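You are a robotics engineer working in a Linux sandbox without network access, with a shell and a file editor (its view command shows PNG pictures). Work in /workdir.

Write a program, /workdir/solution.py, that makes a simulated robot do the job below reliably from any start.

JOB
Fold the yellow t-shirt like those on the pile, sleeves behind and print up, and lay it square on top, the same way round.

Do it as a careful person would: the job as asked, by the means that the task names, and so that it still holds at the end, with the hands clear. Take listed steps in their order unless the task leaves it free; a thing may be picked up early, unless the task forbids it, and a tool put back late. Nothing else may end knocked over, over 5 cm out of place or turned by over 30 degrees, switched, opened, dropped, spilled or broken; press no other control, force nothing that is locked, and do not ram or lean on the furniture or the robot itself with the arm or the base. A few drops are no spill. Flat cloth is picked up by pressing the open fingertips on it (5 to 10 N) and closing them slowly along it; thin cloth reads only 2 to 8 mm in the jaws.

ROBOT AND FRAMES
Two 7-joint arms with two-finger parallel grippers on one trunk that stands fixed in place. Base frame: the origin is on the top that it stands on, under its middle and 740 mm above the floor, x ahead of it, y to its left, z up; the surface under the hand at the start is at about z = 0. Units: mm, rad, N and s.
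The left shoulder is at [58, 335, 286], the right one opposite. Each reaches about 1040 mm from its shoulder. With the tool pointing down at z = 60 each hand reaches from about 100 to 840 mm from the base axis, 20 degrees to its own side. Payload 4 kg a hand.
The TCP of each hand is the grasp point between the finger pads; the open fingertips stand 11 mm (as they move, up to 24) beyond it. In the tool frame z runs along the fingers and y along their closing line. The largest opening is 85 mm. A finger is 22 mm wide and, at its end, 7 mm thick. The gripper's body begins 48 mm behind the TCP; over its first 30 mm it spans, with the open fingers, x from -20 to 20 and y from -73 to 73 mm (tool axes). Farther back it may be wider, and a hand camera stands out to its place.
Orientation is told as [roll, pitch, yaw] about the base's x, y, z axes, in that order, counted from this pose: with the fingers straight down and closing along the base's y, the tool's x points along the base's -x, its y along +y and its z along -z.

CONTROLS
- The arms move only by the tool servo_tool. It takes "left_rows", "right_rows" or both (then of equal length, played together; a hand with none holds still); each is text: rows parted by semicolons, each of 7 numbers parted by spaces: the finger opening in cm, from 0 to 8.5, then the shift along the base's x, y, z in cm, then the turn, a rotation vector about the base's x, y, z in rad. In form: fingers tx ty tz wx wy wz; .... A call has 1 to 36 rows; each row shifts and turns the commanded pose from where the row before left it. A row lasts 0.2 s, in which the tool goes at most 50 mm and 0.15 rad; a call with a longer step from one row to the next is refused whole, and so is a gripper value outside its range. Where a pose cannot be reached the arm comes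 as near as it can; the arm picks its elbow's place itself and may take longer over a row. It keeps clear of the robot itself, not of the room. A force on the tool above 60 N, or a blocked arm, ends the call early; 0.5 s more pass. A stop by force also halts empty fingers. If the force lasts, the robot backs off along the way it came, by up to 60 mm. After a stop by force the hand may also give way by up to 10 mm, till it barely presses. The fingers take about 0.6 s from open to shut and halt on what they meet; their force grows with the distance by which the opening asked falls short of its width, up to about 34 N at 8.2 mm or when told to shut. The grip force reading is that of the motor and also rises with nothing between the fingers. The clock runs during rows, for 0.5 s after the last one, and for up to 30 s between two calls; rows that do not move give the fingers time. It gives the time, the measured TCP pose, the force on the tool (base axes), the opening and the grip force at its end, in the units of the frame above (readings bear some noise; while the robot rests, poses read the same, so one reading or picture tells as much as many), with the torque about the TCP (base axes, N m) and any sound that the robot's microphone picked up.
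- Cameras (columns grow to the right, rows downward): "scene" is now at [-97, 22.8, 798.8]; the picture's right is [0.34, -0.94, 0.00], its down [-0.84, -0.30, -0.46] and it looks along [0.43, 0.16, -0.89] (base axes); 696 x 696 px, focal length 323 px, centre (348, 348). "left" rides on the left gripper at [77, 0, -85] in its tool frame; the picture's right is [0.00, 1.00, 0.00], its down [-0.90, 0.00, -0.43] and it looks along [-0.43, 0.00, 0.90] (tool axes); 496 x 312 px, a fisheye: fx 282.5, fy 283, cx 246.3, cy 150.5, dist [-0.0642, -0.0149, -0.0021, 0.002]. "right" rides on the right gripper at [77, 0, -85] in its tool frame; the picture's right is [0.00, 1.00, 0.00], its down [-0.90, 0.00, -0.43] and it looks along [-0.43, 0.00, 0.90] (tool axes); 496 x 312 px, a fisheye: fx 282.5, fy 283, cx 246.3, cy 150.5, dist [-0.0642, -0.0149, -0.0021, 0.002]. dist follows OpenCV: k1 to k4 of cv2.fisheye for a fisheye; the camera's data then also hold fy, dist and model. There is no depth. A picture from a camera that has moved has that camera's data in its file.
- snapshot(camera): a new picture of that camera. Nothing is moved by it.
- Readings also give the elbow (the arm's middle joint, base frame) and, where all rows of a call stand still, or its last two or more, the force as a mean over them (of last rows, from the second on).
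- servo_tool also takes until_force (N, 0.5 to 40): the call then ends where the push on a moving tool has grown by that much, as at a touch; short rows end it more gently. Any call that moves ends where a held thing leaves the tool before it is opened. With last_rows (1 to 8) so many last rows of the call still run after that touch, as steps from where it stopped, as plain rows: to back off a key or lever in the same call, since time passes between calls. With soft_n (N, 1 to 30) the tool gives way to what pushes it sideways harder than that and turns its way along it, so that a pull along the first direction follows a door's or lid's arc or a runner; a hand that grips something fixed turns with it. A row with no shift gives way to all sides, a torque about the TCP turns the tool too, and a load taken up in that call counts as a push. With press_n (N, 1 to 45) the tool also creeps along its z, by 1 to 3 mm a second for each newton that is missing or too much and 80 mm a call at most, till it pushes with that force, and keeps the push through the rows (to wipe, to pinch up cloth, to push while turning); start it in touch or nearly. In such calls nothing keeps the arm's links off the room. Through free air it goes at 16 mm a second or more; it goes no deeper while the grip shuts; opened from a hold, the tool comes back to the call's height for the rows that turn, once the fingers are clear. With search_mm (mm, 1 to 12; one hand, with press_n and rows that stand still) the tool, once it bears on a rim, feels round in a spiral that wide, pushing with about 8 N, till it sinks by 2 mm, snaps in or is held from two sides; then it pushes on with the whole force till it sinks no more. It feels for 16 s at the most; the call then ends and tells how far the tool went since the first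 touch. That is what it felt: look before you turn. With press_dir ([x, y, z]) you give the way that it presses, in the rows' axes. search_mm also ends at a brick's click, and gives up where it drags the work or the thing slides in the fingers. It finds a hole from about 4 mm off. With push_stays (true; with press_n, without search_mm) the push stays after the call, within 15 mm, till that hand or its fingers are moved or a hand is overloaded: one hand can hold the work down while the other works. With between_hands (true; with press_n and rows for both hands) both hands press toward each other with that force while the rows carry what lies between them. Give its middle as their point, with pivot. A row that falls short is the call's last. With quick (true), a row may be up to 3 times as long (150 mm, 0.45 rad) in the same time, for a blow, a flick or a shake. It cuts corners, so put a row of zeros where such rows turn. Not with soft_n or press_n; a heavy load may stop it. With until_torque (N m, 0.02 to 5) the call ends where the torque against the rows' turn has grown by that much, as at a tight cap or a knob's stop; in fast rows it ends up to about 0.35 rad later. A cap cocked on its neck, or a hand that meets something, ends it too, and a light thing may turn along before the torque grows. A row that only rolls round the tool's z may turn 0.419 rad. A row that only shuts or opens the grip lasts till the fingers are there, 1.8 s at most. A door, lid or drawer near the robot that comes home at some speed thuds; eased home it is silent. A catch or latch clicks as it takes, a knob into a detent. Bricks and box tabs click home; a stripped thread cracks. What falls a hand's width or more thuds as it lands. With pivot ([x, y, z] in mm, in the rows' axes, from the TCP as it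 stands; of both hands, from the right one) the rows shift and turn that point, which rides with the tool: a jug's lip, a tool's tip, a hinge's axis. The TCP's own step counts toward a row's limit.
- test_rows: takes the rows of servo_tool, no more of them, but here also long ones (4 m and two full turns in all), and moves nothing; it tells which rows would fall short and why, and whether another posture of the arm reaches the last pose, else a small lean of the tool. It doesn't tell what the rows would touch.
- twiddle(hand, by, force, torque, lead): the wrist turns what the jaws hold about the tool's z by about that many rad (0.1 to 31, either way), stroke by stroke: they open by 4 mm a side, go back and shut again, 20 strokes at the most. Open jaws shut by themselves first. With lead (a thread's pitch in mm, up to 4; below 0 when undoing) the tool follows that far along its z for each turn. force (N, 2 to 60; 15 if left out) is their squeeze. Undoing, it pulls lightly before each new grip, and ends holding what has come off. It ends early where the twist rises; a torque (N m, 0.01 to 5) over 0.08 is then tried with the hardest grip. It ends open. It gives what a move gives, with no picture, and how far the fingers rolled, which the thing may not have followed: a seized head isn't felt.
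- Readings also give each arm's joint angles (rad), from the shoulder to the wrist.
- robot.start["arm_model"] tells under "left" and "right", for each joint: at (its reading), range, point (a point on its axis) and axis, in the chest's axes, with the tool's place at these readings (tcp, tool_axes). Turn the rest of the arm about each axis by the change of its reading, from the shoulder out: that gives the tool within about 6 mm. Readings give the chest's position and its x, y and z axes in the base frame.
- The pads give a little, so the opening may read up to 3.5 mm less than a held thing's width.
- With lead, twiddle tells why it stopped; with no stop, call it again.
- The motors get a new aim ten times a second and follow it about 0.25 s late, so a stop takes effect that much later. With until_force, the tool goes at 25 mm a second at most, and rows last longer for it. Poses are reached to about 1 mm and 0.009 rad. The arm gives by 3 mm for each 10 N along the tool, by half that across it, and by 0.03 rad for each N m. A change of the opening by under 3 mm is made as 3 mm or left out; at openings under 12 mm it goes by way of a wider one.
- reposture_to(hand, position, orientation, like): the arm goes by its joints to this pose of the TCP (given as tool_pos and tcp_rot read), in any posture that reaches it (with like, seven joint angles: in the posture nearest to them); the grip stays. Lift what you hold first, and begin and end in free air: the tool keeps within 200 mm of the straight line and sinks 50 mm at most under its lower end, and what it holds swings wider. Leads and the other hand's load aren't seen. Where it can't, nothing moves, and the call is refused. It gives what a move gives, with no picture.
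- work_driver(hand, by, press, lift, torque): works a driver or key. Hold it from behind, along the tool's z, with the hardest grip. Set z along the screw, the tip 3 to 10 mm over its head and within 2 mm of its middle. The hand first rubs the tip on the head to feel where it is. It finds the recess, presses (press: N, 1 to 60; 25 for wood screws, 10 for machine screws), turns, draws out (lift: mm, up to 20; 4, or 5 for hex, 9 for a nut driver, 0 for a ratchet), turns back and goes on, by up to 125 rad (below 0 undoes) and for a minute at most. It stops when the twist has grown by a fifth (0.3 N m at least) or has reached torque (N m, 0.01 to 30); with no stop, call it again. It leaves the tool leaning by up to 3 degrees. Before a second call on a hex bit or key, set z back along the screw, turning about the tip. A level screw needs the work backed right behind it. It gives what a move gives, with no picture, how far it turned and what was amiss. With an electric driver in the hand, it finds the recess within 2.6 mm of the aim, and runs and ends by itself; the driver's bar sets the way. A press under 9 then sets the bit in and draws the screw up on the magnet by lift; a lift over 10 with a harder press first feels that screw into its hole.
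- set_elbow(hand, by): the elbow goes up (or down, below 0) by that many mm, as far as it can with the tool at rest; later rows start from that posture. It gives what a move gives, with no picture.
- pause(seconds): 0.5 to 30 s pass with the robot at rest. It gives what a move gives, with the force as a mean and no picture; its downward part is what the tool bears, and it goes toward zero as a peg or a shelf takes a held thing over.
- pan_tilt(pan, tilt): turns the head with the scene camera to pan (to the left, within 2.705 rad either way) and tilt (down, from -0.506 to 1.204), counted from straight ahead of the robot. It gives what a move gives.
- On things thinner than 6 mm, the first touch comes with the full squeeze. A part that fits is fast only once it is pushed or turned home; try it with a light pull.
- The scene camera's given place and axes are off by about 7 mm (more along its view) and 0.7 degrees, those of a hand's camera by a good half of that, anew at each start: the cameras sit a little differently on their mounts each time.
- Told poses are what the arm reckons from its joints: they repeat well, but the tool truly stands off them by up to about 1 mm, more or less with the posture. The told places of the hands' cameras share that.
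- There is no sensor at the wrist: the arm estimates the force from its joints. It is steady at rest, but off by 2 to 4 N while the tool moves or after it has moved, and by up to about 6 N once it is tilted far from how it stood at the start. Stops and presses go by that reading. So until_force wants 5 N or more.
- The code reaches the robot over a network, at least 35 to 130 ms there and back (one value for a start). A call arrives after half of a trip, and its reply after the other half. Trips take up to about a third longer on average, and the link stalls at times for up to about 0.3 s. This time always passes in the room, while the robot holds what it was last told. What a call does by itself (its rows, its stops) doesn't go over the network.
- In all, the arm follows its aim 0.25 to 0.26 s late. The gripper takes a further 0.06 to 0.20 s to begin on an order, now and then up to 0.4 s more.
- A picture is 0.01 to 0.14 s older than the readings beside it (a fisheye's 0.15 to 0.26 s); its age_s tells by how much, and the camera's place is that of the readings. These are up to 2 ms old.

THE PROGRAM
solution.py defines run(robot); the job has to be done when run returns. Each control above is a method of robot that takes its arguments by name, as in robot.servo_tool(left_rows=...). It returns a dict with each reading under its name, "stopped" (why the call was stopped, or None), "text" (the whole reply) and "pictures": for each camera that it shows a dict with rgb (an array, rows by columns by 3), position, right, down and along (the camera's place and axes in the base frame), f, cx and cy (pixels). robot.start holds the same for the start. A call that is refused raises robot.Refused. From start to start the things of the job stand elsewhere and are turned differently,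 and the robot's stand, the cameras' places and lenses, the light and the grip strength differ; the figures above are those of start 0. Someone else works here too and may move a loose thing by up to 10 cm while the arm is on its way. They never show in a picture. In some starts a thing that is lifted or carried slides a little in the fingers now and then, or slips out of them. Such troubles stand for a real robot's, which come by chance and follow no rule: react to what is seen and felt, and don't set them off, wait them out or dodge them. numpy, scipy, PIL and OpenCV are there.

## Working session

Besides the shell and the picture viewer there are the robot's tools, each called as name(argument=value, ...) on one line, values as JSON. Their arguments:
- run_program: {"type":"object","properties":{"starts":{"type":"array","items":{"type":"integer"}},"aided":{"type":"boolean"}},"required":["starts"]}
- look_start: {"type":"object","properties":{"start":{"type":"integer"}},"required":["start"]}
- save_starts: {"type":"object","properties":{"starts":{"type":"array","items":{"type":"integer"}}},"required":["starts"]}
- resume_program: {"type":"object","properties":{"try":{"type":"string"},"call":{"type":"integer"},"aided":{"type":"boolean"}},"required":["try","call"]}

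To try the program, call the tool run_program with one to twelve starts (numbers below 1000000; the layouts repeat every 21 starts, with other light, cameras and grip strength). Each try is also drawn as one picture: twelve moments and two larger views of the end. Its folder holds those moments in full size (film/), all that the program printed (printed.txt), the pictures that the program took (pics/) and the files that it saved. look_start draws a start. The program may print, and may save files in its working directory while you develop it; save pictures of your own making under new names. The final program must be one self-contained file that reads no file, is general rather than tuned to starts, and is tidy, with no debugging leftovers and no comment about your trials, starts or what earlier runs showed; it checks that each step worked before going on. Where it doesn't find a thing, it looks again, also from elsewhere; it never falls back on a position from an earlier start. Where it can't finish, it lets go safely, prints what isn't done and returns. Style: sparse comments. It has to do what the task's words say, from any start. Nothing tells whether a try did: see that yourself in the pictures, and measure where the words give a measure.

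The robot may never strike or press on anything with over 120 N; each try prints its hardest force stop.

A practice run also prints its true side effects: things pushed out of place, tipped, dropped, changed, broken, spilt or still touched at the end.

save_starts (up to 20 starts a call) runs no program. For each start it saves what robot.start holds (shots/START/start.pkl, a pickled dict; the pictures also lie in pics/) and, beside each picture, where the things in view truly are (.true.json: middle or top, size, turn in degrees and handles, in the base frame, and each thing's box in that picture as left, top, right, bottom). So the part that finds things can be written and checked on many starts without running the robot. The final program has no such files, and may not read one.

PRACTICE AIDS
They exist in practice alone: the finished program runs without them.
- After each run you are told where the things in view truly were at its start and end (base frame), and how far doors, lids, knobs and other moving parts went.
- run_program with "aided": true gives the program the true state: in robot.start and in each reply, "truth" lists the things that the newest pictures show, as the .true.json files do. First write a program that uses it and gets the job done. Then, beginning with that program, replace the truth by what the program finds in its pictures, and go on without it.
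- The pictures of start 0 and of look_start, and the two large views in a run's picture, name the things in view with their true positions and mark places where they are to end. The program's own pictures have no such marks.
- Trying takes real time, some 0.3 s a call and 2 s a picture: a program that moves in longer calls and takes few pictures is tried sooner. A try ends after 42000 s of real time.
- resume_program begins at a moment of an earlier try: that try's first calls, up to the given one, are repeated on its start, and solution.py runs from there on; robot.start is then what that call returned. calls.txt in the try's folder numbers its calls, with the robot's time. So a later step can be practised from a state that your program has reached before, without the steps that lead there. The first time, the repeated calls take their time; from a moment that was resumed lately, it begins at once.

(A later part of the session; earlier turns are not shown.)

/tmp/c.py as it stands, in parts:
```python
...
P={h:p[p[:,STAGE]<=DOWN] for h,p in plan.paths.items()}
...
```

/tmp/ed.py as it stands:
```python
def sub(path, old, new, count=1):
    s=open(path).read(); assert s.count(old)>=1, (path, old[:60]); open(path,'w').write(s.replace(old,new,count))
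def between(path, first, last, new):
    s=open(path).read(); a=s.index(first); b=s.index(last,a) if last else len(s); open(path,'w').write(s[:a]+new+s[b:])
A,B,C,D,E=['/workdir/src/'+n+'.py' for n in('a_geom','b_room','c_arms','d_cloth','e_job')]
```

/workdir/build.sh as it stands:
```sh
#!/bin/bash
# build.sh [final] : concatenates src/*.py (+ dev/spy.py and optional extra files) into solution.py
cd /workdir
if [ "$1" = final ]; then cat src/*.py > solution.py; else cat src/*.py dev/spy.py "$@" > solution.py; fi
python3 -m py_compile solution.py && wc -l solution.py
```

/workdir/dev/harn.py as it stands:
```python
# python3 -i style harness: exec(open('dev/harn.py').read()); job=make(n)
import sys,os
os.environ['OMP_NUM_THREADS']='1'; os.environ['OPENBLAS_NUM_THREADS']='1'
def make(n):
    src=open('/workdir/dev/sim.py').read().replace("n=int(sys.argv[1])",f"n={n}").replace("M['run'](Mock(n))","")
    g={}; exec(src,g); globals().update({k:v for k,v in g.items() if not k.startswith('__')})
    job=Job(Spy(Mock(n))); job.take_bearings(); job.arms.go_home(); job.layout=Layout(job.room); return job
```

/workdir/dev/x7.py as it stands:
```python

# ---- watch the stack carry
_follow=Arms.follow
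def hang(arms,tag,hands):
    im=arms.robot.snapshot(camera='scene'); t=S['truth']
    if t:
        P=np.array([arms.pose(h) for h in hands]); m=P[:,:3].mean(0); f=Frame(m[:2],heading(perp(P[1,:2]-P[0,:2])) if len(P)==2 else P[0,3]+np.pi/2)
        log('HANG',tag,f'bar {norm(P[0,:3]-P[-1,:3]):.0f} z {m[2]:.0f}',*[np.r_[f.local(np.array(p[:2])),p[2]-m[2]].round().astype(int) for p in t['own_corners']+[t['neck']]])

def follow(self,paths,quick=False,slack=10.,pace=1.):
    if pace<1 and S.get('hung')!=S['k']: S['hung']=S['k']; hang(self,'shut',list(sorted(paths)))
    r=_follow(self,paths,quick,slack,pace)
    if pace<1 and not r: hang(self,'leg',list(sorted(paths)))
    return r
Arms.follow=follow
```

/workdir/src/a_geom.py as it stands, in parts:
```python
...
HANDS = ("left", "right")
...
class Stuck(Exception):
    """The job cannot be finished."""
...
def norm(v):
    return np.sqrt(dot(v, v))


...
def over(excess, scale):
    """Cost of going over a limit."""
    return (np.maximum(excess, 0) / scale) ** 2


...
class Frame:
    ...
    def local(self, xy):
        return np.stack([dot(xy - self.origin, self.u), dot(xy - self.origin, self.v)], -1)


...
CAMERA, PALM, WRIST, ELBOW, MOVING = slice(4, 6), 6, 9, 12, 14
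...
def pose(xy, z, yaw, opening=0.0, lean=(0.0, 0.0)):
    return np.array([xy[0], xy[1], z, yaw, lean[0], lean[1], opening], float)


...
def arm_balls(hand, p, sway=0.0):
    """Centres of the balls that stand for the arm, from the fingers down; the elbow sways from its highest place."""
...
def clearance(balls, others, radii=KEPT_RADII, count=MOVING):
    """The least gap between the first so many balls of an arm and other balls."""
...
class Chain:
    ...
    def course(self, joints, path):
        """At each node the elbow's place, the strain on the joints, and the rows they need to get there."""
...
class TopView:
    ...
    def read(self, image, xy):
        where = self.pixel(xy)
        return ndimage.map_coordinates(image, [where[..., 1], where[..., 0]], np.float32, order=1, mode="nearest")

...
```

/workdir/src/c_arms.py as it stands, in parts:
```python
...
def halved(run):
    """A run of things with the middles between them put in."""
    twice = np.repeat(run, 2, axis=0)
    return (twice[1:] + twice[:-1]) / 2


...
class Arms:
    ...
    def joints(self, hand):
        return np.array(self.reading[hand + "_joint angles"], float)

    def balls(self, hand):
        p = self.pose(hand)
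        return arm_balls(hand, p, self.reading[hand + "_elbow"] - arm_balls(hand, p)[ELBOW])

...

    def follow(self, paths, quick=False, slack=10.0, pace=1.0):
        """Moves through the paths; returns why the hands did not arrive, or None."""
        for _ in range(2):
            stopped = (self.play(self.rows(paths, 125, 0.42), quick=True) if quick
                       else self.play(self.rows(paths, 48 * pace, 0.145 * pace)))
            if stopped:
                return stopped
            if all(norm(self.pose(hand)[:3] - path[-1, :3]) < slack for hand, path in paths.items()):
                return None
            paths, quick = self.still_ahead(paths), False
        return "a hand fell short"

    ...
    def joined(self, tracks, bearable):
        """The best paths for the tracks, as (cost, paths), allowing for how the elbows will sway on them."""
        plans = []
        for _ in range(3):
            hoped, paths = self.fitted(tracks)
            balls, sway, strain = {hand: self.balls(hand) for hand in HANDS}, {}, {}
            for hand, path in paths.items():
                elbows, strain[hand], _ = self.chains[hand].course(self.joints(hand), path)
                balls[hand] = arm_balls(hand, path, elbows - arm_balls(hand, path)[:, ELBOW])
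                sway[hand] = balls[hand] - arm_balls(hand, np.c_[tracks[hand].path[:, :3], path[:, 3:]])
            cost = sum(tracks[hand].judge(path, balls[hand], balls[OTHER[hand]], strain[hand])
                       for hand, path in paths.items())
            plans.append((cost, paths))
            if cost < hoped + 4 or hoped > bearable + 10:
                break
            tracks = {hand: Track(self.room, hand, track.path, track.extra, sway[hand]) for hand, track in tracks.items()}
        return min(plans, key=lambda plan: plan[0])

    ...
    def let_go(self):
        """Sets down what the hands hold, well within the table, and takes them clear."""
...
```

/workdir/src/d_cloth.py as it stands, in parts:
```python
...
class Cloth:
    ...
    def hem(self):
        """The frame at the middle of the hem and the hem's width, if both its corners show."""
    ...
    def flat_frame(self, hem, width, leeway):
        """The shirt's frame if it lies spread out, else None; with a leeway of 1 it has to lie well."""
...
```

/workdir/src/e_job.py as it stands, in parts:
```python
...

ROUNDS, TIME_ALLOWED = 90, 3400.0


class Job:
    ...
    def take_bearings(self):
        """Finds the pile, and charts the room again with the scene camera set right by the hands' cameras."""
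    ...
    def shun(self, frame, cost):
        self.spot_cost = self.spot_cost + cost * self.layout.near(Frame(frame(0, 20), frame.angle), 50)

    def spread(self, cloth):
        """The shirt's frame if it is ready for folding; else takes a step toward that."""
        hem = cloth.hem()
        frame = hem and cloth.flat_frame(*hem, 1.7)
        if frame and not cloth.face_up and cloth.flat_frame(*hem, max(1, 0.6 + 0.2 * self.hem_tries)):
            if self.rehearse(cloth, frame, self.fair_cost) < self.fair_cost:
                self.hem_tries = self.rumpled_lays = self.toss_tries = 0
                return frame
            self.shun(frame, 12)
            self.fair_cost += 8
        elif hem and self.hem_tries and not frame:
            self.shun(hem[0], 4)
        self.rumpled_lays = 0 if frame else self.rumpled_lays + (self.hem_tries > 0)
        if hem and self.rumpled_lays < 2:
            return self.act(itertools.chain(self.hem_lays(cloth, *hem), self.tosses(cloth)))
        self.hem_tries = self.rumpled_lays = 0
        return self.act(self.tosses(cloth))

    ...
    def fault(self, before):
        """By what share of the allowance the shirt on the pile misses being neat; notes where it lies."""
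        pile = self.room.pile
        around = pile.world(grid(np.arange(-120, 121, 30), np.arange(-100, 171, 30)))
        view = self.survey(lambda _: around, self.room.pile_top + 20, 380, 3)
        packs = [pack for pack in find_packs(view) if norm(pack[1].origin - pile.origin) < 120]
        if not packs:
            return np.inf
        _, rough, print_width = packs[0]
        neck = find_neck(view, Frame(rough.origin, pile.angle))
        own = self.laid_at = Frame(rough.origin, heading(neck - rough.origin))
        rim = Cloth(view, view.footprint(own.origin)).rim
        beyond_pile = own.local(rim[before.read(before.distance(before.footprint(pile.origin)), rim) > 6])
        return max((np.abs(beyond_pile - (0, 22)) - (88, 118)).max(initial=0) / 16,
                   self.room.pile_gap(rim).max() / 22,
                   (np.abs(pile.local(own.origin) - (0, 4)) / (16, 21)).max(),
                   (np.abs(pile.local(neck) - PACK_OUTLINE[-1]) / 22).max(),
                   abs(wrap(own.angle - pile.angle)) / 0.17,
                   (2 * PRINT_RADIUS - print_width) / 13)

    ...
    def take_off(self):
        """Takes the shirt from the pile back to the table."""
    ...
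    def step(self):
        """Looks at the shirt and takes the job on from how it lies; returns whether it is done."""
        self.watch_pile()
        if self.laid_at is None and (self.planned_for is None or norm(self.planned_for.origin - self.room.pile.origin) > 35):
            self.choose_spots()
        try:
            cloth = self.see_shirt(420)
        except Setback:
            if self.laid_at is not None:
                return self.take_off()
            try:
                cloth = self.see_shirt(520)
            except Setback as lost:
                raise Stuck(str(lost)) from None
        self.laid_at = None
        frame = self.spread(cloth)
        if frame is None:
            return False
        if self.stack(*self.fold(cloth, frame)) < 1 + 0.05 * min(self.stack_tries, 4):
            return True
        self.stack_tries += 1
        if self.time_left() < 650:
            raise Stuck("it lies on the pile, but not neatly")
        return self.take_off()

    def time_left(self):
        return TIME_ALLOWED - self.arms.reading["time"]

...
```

```bash
cd /workdir && python3 dev/show.py 0.36 8 runs/027_start310/0[3-9]*.pkl runs/027_start310/1[0-8]*.pkl runs/027_start310/2[3-9]*.pkl runs/027_start310/3[01]*.pkl runs/027_start308/0[7-9]*.pkl runs/027_start308/1*.pkl runs/027_start308/2[01]*.pkl;  grep -vE 'test:' runs/027_start310/log.txt | grep -E '^SPOT [0-9]|^SHIRT|fit|== can' | cut -c1-75 | head -70
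```

```text
SPOT 40/999 [377. 377.] @-105 place 4 13!! 21 1 0 cpu 10
SPOT 58/55 [466. 332.] @-135 place 7 16 19 12 4 cpu 12
SPOT 50/55 [466. -36.] @135 place 14 7 19 3 7 cpu 9
SPOT 44/55 [509.  68.] @150 place 11 7 23 2 1 cpu 8
SPOT 37/55 [397.  19.] @105 place 6 5 21 3 3 cpu 7
SHIRT 02_shirt call 51 t=127.3 centre [223.3 211.4] area 39 up False [[242,
SHIRT 03_shirt call 66 t=159.2 centre [386.1 205.4] area 50 up True [[301, 
SHIRT 04_shirt call 81 t=204.8 centre [376.5 187.2] area 85 up False [[308,
  fit [556.5  84.8] 152.7 miss -29..95
SHIRT 05_shirt call 98 t=244.0 centre [345.6 206. ] area 103 up False [[526
  fit [389.9 437.4] -102.8 miss -39..48
SHIRT 06_shirt call 114 t=277.4 centre [336.9 215.8] area 104 up True [[526
  fit [392.9 445.8] -105.5 miss -39..49
SHIRT 07_shirt call 130 t=315.2 centre [308.1 169.4] area 77 up True [[348,
  fit [139.6  87.1] 26.4 miss -16..100
SHIRT 08_shirt call 144 t=347.6 centre [342.9 188.2] area 75 up False [[498
SHIRT 09_shirt call 161 t=388.7 centre [236.7 224.2] area 71 up False [[343
SHIRT 10_shirt call 179 t=438.8 centre [320.2 107.1] area 135 up True [[212
  fit [120.4 196.4] -27.5 miss -14..16
SHIRT 11_shirt call 196 t=485.3 centre [312.  108.6] area 155 up False [[57
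  fit [469.6 -34.5] 137.9 miss -7..21
SHIRT 12_shirt call 212 t=522.3 centre [309.7 163.6] area 150 up False [[21
  fit [371.  365.4] -108.4 miss -7..16
SHIRT 13_shirt call 228 t=555.1 centre [356.  190.7] area 60 up False [[316
SHIRT 14_shirt call 245 t=592.9 centre [263.8 178.8] area 120 up False [[20
  fit [388.5 -55.9] 119.3 miss -21..53
SHIRT 15_shirt call 261 t=632.8 centre [305.2 116.4] area 147 up True [[350
  fit [457.3 -30.5] 135.9 miss -11..24
SHIRT 16_shirt call 278 t=674.9 centre [335.1 174.2] area 142 up False [[23
  fit [380.2 381.5] -101.7 miss -6..12
  fit [380.2 381.5] -101.7 miss -6..12
SHIRT 17_shirt call 294 t=718.5 centre [323.6 171.7] area 138 up False [[36
  fit [470.3 316.1] -136.5 miss -7..14
SHIRT 18_shirt call 311 t=761.4 centre [321.5 158.7] area 142 up False [[23
  fit [377.9 368. ] -105.6 miss -5..9
  fit [377.9 368. ] -105.6 miss -5..9
== can 62/62 [378. 368.] @-106 place 5 37! 18 1 0 cpu 5
SHIRT 19_shirt call 327 t=789.0 centre [361.7 145.3] area 108 up False [[38
  fit [379.6 369.4] -105.8 miss -9..12
SHIRT 20_shirt call 338 t=809.7 centre [320.3 159.3] area 81 up False [[368
SHIRT 21_shirt call 350 t=840.6 centre [289.6  62.1] area 42 up False [[222
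SHIRT 23_shirt call 392 t=922.6 centre [425.7 306.7] area 50 up True [[498,
  fit [663.2 102.7] 128.0 miss -18..144
SHIRT 24_shirt call 409 t=966.3 centre [308.4 190.5] area 114 up False [[15
  fit [343.2 -25.4] 103.3 miss -37..33
SHIRT 25_shirt call 427 t=1018.1 centre [347.1 185.4] area 136 up False [[3
  fit [252.9 -10.4] 62.1 miss -19..17
SHIRT 26_shirt call 444 t=1053.0 centre [264.8 221. ] area 93 up False [[4,
  fit [114.7  82.6] 39.9 miss -11..55
SHIRT 27_shirt call 463 t=1097.2 centre [310.  112.5] area 137 up True [[36
  fit [473.4 -23.8] 141.5 miss -5..21
SHIRT 28_shirt call 480 t=1141.0 centre [322.4 166.4] area 143 up False [[2
  fit [383.1 372.2] -106.4 miss -8..10
  fit [383.1 372.2] -106.4 miss -8..10
SHIRT 29_shirt call 497 t=1180.0 centre [325.3 155.1] area 147 up False [[2
  fit [381.6 360.6] -104.6 miss -5..10
  fit [381.6 360.6] -104.6 miss -5..10
SHIRT 30_shirt call 514 t=1216.4 centre [322.4 163.6] area 147 up False [[2
  fit [379.6 368. ] -104.7 miss -5..6
  fit [379.6 368. ] -104.7 miss -5..6
== can inf/62 [380. 368.] @-105 place 5 39 x cpu 6
SHIRT 31_shirt call 531 t=1266.9 centre [314.3 176.8] area 144 up False [[3
  fit [467.1 321.8] -135.7 miss -5..5
  fit [467.1 321.8] -135.7 miss -5..5
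== can 53/70 [467. 322.] @-136 place 10 16 17 8 2 cpu 14
SHIRT 32_shirt call 546 t=1308.4 centre [350.8 145. ] area 104 up False [[4
  fit [470.7 322.5] -135.9 miss -6..5
SHIRT 33_shirt call 557 t=1330.9 centre [324.  167.7] area 76 up False [[45
SHIRT 34_shirt call 573 t=1367.6 centre [327.5 172.4] area 74 up False [[45
SHIRT 35_shirt call 585 t=1400.5 centre [255.   98.4] area 38 up False [[17
```

View /workdir/v/a.png

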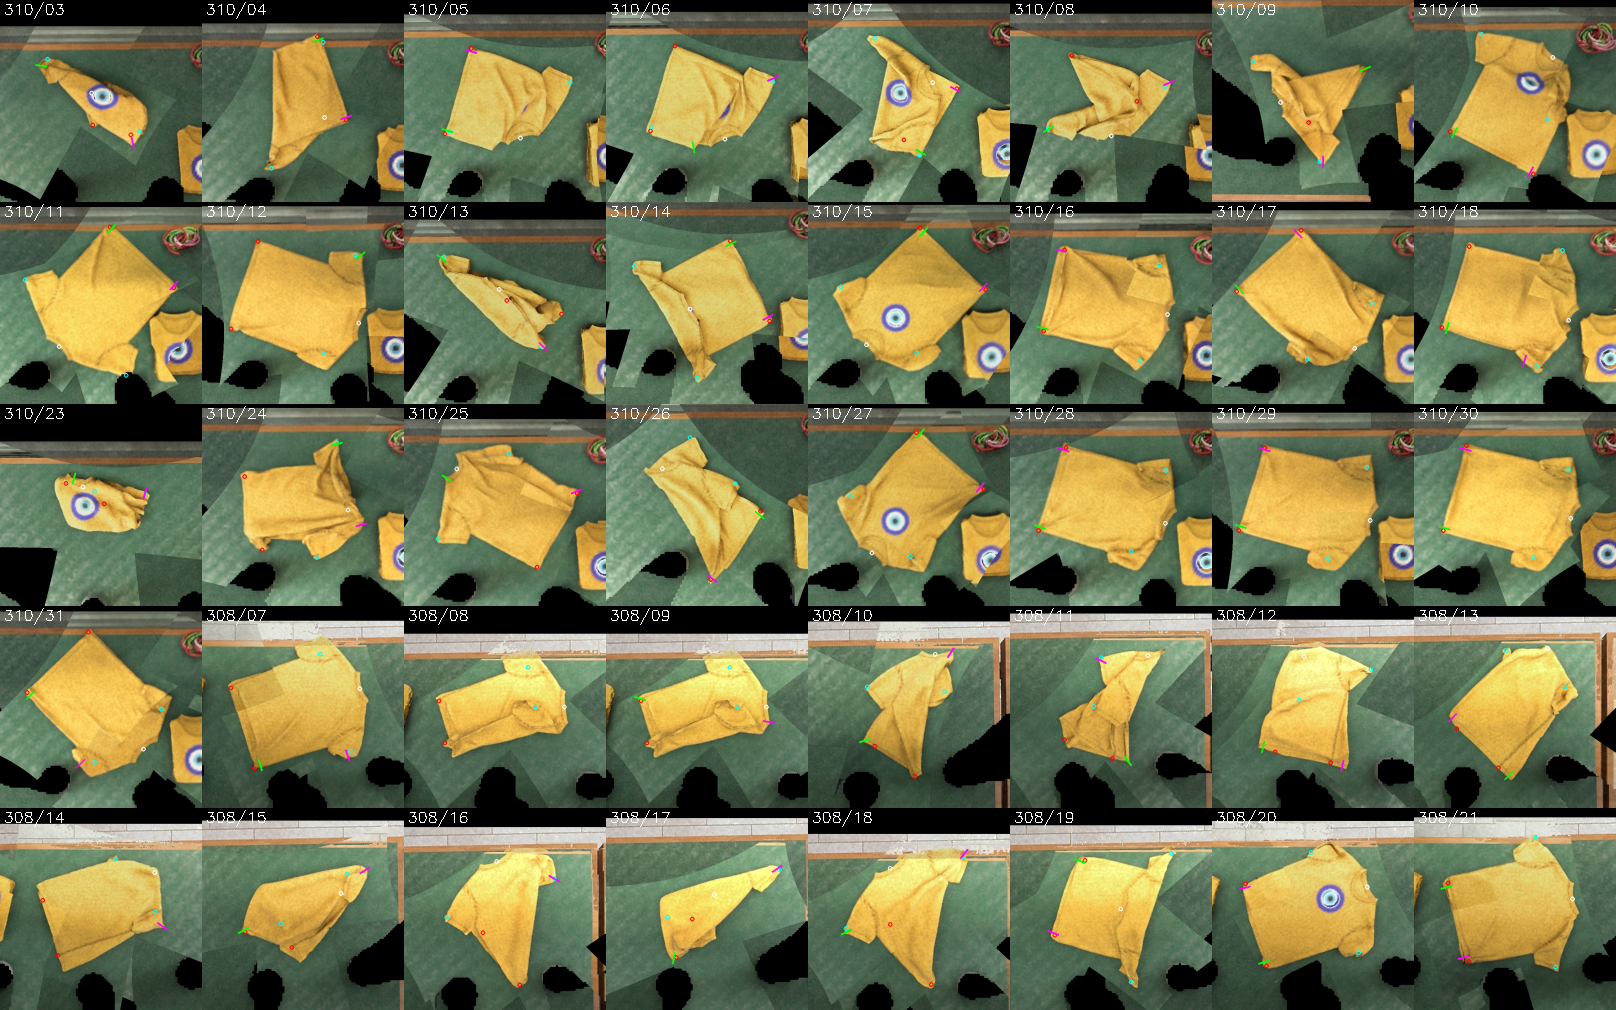

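```bash
cd /workdir && rm -rf /tmp/src_027 && cp -r src /tmp/src_027 && cat > /tmp/e4.py <<'EOF'
exec(open('/tmp/ed.py').read())
sub(C,'''    def follow(self, paths, quick=False, slack=10.0, pace=1.0):
        """Moves through the paths; returns why the hands did not arrive, or None."""
        for _ in range(2):
''','''    def foreseen(self, hand, path):
        """The arm's balls along a path, and the strain on its joints."""
        elbows, strain, _ = self.chains[hand].course(self.joints(hand), path)
        return arm_balls(hand, path, elbows - arm_balls(hand, path)[:, ELBOW]), strain

    def staggered(self, paths):
        """Free paths of both hands, with one held back as long as gives them room to pass."""
        paths = {hand: np.vstack([self.pose(hand), paths[hand][:, :7]]) for hand in HANDS}
        left, right = (halved(self.foreseen(hand, paths[hand])[0]) for hand in HANDS)
        last = len(paths["left"]) - 1

        def order(lag, end):
            return [np.clip(np.arange(end + abs(lag) + 1) - max(wait, 0), 0, end) for wait in (lag, -lag)]

        def cost(lag):
            a, b = (balls[index] for balls, index in zip((left, right), order(2 * lag, 2 * last)))
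            return over(55 - np.minimum(clearance(a, b), clearance(b, a)).min(), 12) + 0.1 * abs(lag)

        lag = min(range(-last, last + 1), key=cost)
        return {hand: paths[hand][index[1:]] for hand, index in zip(HANDS, order(lag, last))}

    def follow(self, paths, quick=False, slack=10.0, pace=1.0):
        """Moves through the paths; returns why the hands did not arrive, or None."""
        if quick and len(paths) == 2 and not any(map(self.holds, HANDS)):
            paths = self.staggered(paths)
        for _ in range(2):
''')
sub(C,'''                elbows, strain[hand], _ = self.chains[hand].course(self.joints(hand), path)
                balls[hand] = arm_balls(hand, path, elbows - arm_balls(hand, path)[:, ELBOW])
''','''                balls[hand], strain[hand] = self.foreseen(hand, path)
''')
sub(E,"(np.abs(pile.local(own.origin) - (0, 4)) / (16, 21)).max(),","(np.abs(pile.local(own.origin) - (0, 6)) / (16, 25)).max(),")
sub(E,'''        self.rumpled_lays = 0 if frame else self.rumpled_lays + (self.hem_tries > 0)
        if hem and self.rumpled_lays < 2:''','''        if hem and self.rumpled_lays < 2:''')
sub(E,'''        elif hem and self.hem_tries and not frame:
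            self.shun(hem[0], 4)
''','''        if frame:
            self.rumpled_lays = 0
        elif hem and self.hem_tries:
            self.shun(hem[0], 4)
            self.rumpled_lays += 0.5 if cloth.flat_frame(*hem, 3) else 1
''')
sub(E,"ROUNDS, TIME_ALLOWED = 90, 3400.0\n","ROUNDS, LAST_START, TIME_ALLOWED = 110, 3000.0, 4000.0\nTROUBLES = Setback, ValueError, IndexError, cv2.error\n")
between(E,"        if self.time_left() < 650:",None,'''        if self.arms.reading["time"] > LAST_START:
            raise Stuck("it lies there, but not square")
        print("The shirt does not lie square on the pile; folding it anew.")
        return self.take_off()

    def do(self):
        self.take_bearings()
        trouble = "it would not lie flat"
        for _ in range(ROUNDS):
            try:
                if self.step():
                    return
            except (*TROUBLES, self.arms.robot.Refused) as setback:
                trouble = str(setback)
                print(f"Trying again: {trouble}")
                self.arms.let_go()
            if self.arms.reading["time"] > TIME_ALLOWED:
                break
        raise Stuck(trouble)


def run(robot):
    job = None
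    try:
        job = Job(robot)
        job.do()
    except (Stuck, *TROUBLES, robot.Refused) as reason:
        if job is not None:
            with contextlib.suppress(robot.Refused):
                job.arms.let_go()
        print(f"The shirt is not neatly folded on the pile: {reason}")
''')
EOF
python3 /tmp/e4.py; ./build.sh dev/x7.py; cat >> /tmp/c.py <<'EOF'
import time;t=time.time(); Q=arms.staggered({h:p[1:-1] for h,p in P.items()}); print(time.time()-t); print(np.hstack([Q[h][:,:3] for h in HANDS]).round())
EOF
timeout 300 python3 /tmp/c.py | tail -14
```

```text
1923 solution.py
 [ 3.7  -0.52 -2.77 -0.48 -0.03 -0.06 -0.15  3.7  -1.27  0.8  -0.5  -0.03  0.    0.05]
 [ 3.7  -0.52 -2.77 -0.49 -0.02 -0.06 -0.15  3.7  -1.27  0.8  -0.5  -0.03  0.    0.05]]
0.016927242279052734
[[ 448.  369.  200.  326. -529.  186.]
 [ 448.  369.  200.  294. -478.  172.]
 [ 448.  369.  200.  262. -426.  159.]
 [ 435.  286.  186.  229. -374.  147.]
 [ 423.  203.  172.  228. -320.  133.]
 [ 410.  120.  159.  206. -247.  124.]
 [ 397.   37.  145.  152. -189.  109.]
 [ 384.  -46.  131.  114. -168.   94.]
 [ 371. -129.  121.  114. -168.   94.]
 [ 359. -213.  109.  114. -168.   94.]
 [ 346. -296.   94.  114. -168.   94.]]
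```

```bash
cd /workdir && cat > /tmp/e5.py <<'EOF'
exec(open('/tmp/ed.py').read())
sub(C,'''            return over(55 - np.minimum(clearance(a, b), clearance(b, a)).min(), 12) + 0.1 * abs(lag)
''','''            gaps, steps = np.minimum(clearance(a, b), clearance(b, a)), norm(np.diff((a - b)[:, PALM], axis=0))
            return over(55 - gaps[1:], 12) @ steps + 8 * abs(lag)
''')
EOF
python3 /tmp/e5.py; ./build.sh final; awk 'length>120{print FILENAME":"FNR": "$0}' src/*.py; python3 - <<'EOF'
import ast,re,collections
s=open('/workdir/solution.py').read(); t=ast.parse(s)
words=collections.Counter(re.findall(r'[A-Za-z_]\w*',s))
for n in ast.walk(t):
    if isinstance(n,(ast.FunctionDef,ast.ClassDef)) and words[n.name]<2: print('unused def',n.name)
    if isinstance(n,ast.Name) and isinstance(n.ctx,ast.Store) and words[n.id]<2: print('unused',n.id,n.lineno)
    if isinstance(n,ast.Attribute) and isinstance(n.ctx,ast.Store) and words[n.attr]<2: print('unused attr',n.attr)
    if isinstance(n,ast.FunctionDef):
        st={m.id for m in ast.walk(n) if isinstance(m,ast.Name) and isinstance(m.ctx,ast.Store)}|{a.arg for a in n.args.args}; ld={m.id for m in ast.walk(n) if isinstance(m,ast.Name) and isinstance(m.ctx,ast.Load)}
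        if st-ld-{'_'}: print(n.name,st-ld-{'_'})
EOF
sed -n '/^class Setback/,/^def over(/p;/^def project/,/^def overexposed/p' src/a_geom.py
```

```text
1792 solution.py
src/a_geom.py:222:             strain.append(over(np.abs(joints - self.limits.mean(1)) - np.ptp(self.limits, axis=1) / 2 + 0.1, 0.03).sum())
src/b_room.py:86:         self.heap_cost = self.fall_cost + over(170 - room, 35) + over(beyond.max(-1) + 150, 35) + over(200 - xy[..., 0], 40)
src/b_room.py:96:         return np.maximum((walls + radii + 20 * (np.arange(MOVING - 1) == ELBOW)).max(-1), (radii + 25 - z)[..., 2:].max(-1))
src/c_arms.py:286:             tracks = {hand: Track(self.room, hand, track.path, track.extra, sway[hand]) for hand, track in tracks.items()}
src/c_arms.py:348:                 self.move({hand: pose(p[:2] + share * (place - middle), z, p[3], 0, p[4:6]) for hand, p in held.items()})
src/c_arms.py:370:         paths[hand] = np.array([node(arms.pose(hand), APPROACH), node(over_it, APPROACH, 5), node(on_it, DOWN, grip.strictness),
src/c_arms.py:378:         for skew, half_turns in itertools.product((0, -0.35, 0.35, -0.75, 0.75, -1.15, 1.15, -1.57, 1.57), range(-2, 3)):
src/c_arms.py:431:             rows[hand] += [[opening / 60 * left, *inward[hand] * opening / 120, 0, 0, 0, 0] for left in range(5, -1, -1)]
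src/e_job.py:105:             points = np.vstack([view.xy[::14, ::14][np.abs(gap[::14, ::14]) < 20], view.xy[::50, ::50][gap[::50, ::50] < 0]])
src/e_job.py:154:         fits = cv2.matchTemplate(far_yellow * (far.quality > 0)[::2, ::2], (near_yellow * weight)[16:-16, 16:-16], cv2.TM_CCORR)
src/e_job.py:221:         roomiest = cloth.points[np.argmin(layout.pinch_cost(cloth.points) + cloth.view.read(cloth.gap, cloth.points) / 9)]
src/e_job.py:361:         misses = side * cloth.sides(frame, heights)[int(side > 0)] - np.interp(heights, (20, 305), (HEM_LINE, SLEEVE_LINE))
src/e_job.py:467:         if self.laid_at is None and (self.planned_for is None or norm(self.planned_for.origin - self.room.pile.origin) > 35):
unused def __call__
unused def __getitem__
class Setback(Exception):
    """A step did not work, but the job can be taken up again."""


class Miss(Setback):
    """A pinch got no hold, and the cloth lies much as it did."""


class Stuck(Exception):
    """The job cannot be finished."""


# ---------------------------------------------------------------- geometry

def norm(v):
    return np.sqrt(dot(v, v))


def unit(v):
    return np.asarray(v) / (norm(v)[..., None] + 1e-9)


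def dot(a, b):
    return np.einsum("...i,...i", a, b)


def heading(v):
    return np.arctan2(v[..., 1], v[..., 0])


def way(angle):
    return np.stack([np.cos(angle), np.sin(angle)], -1)


def perp(v):
    return np.stack([-v[..., 1], v[..., 0]], -1)


def wrap(angle, period=2 * np.pi):
    return (angle + period / 2) % period - period / 2


def over(excess, scale):
def project(camera, points):
    """Pixel columns and rows of points; the camera's place and axes may be arrays."""
    ray = points - np.asarray(camera["position"], float)
    x, y, z = (dot(ray, np.asarray(camera[axis], float)) for axis in ("right", "down", "along"))
    off = np.hypot(x, y) + 1e-9
    angle = np.minimum(np.arctan2(off, z), 1.4)
    if camera.get("model") == "fisheye":
        radius = angle * (1 + sum(k * angle ** (2 * i + 2) for i, k in enumerate(camera["dist"])))
    else:
        radius = np.tan(angle)
    return (camera["cx"] + camera["f"] * radius * x / off,
            camera["cy"] + camera.get("fy", camera["f"]) * radius * y / off)


def in_sight(camera, column, row):
    """Inside the picture, and in a hand's picture not behind its open fingers."""
    rows, columns = camera["rgb"].shape[:2]
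    inside = (column > 2) & (column < columns - 3) & (row > 2) & (row < rows - 3)
    if camera.get("model") == "fisheye":
        aside = np.abs(column - camera["cx"])
        inside &= (aside < 205) & ((row < camera["cy"] + 30) | (aside < 76))
    return inside


def unhidden(camera, points):
    """Which points are not behind the robot, given as rows of x, y, z, radius."""
    eye, robot = np.asarray(camera["position"], float), camera["robot"]
    reach = norm(robot[:, :3] - eye)
    cone = np.sqrt(1 - np.minimum((robot[:, 3] + 8) / reach, 0.9) ** 2)
    rays = points - eye
    return ~((unit(rays) @ unit(robot[:, :3] - eye).T > cone) & (norm(rays)[..., None] > reach - 50)).any(-1)


def sharpness(camera, points):
    """How well a camera shows points of the table: 1 straight below it from 400 mm."""
    ray = np.asarray(camera["position"], float) - points
    return 400 * ray[..., 2] ** 2 / norm(ray) ** 3


def chroma(rgb):
    logs = np.log(rgb.astype(np.float32) + 4)
    return logs[..., 0] - logs[..., 1], logs[..., 1] - logs[..., 2]


def overexposed(rgb):
```

```bash
cd /workdir && awk 'length>120 {print FILENAME": "FNR": "$0}' src/*.py; grep -n "wrap(" src/*.py | head -40; wc -l src/*.py; cat build.sh
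```

```text
src/a_geom.py: 222:             strain.append(over(np.abs(joints - self.limits.mean(1)) - np.ptp(self.limits, axis=1) / 2 + 0.1, 0.03).sum())
src/b_room.py: 86:         self.heap_cost = self.fall_cost + over(170 - room, 35) + over(beyond.max(-1) + 150, 35) + over(200 - xy[..., 0], 40)
src/b_room.py: 96:         return np.maximum((walls + radii + 20 * (np.arange(MOVING - 1) == ELBOW)).max(-1), (radii + 25 - z)[..., 2:].max(-1))
src/c_arms.py: 286:             tracks = {hand: Track(self.room, hand, track.path, track.extra, sway[hand]) for hand, track in tracks.items()}
src/c_arms.py: 348:                 self.move({hand: pose(p[:2] + share * (place - middle), z, p[3], 0, p[4:6]) for hand, p in held.items()})
src/c_arms.py: 370:         paths[hand] = np.array([node(arms.pose(hand), APPROACH), node(over_it, APPROACH, 5), node(on_it, DOWN, grip.strictness),
src/c_arms.py: 378:         for skew, half_turns in itertools.product((0, -0.35, 0.35, -0.75, 0.75, -1.15, 1.15, -1.57, 1.57), range(-2, 3)):
src/c_arms.py: 431:             rows[hand] += [[opening / 60 * left, *inward[hand] * opening / 120, 0, 0, 0, 0] for left in range(5, -1, -1)]
src/e_job.py: 105:             points = np.vstack([view.xy[::14, ::14][np.abs(gap[::14, ::14]) < 20], view.xy[::50, ::50][gap[::50, ::50] < 0]])
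src/e_job.py: 154:         fits = cv2.matchTemplate(far_yellow * (far.quality > 0)[::2, ::2], (near_yellow * weight)[16:-16, 16:-16], cv2.TM_CCORR)
src/e_job.py: 221:         roomiest = cloth.points[np.argmin(layout.pinch_cost(cloth.points) + cloth.view.read(cloth.gap, cloth.points) / 9)]
src/e_job.py: 361:         misses = side * cloth.sides(frame, heights)[int(side > 0)] - np.interp(heights, (20, 305), (HEM_LINE, SLEEVE_LINE))
src/e_job.py: 467:         if self.laid_at is None and (self.planned_for is None or norm(self.planned_for.origin - self.room.pile.origin) > 35):
src/a_geom.py:75:def wrap(angle, period=2 * np.pi):
src/c_arms.py:136:        return pose(tip, tip[2], wound + wrap(yaw - wound), self.opening[hand], lean)
src/c_arms.py:498:        turn = wrap(heading(target.u * sides["left"]) - np.pi / 2) - wrap(heading(bar) - np.pi / 2)
src/d_cloth.py:19:        self.bend = wrap(heading(ahead) - heading(behind))
src/d_cloth.py:168:        wound = sum(np.minimum(over(np.abs(wrap(heading(own - other) - azimuth(hand, own))) - 2.3, 0.25), 5)
src/d_cloth.py:183:        return (self.cloth_cost(f, OUTLINE) + 1.5 * wrap(f.angle - self.room.pile.angle - np.pi) ** 2
src/d_cloth.py:214:        return (norm(self.spots.origin - spot.origin) < distance) & (np.abs(wrap(self.spots.angle - spot.angle)) < 0.3)
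src/e_job.py:319:            turn = wrap(pile.angle - frame.angle - np.pi)
src/e_job.py:417:                   abs(wrap(own.angle - pile.angle)) / 0.17,
  392 src/a_geom.py
  151 src/b_room.py
  513 src/c_arms.py
  221 src/d_cloth.py
  515 src/e_job.py
 1792 total
#!/bin/bash
# build.sh [final] : concatenates src/*.py (+ dev/spy.py and optional extra files) into solution.py
cd /workdir
if [ "$1" = final ]; then cat src/*.py > solution.py; else cat src/*.py dev/spy.py "$@" > solution.py; fi
python3 -m py_compile solution.py && wc -l solution.py
```

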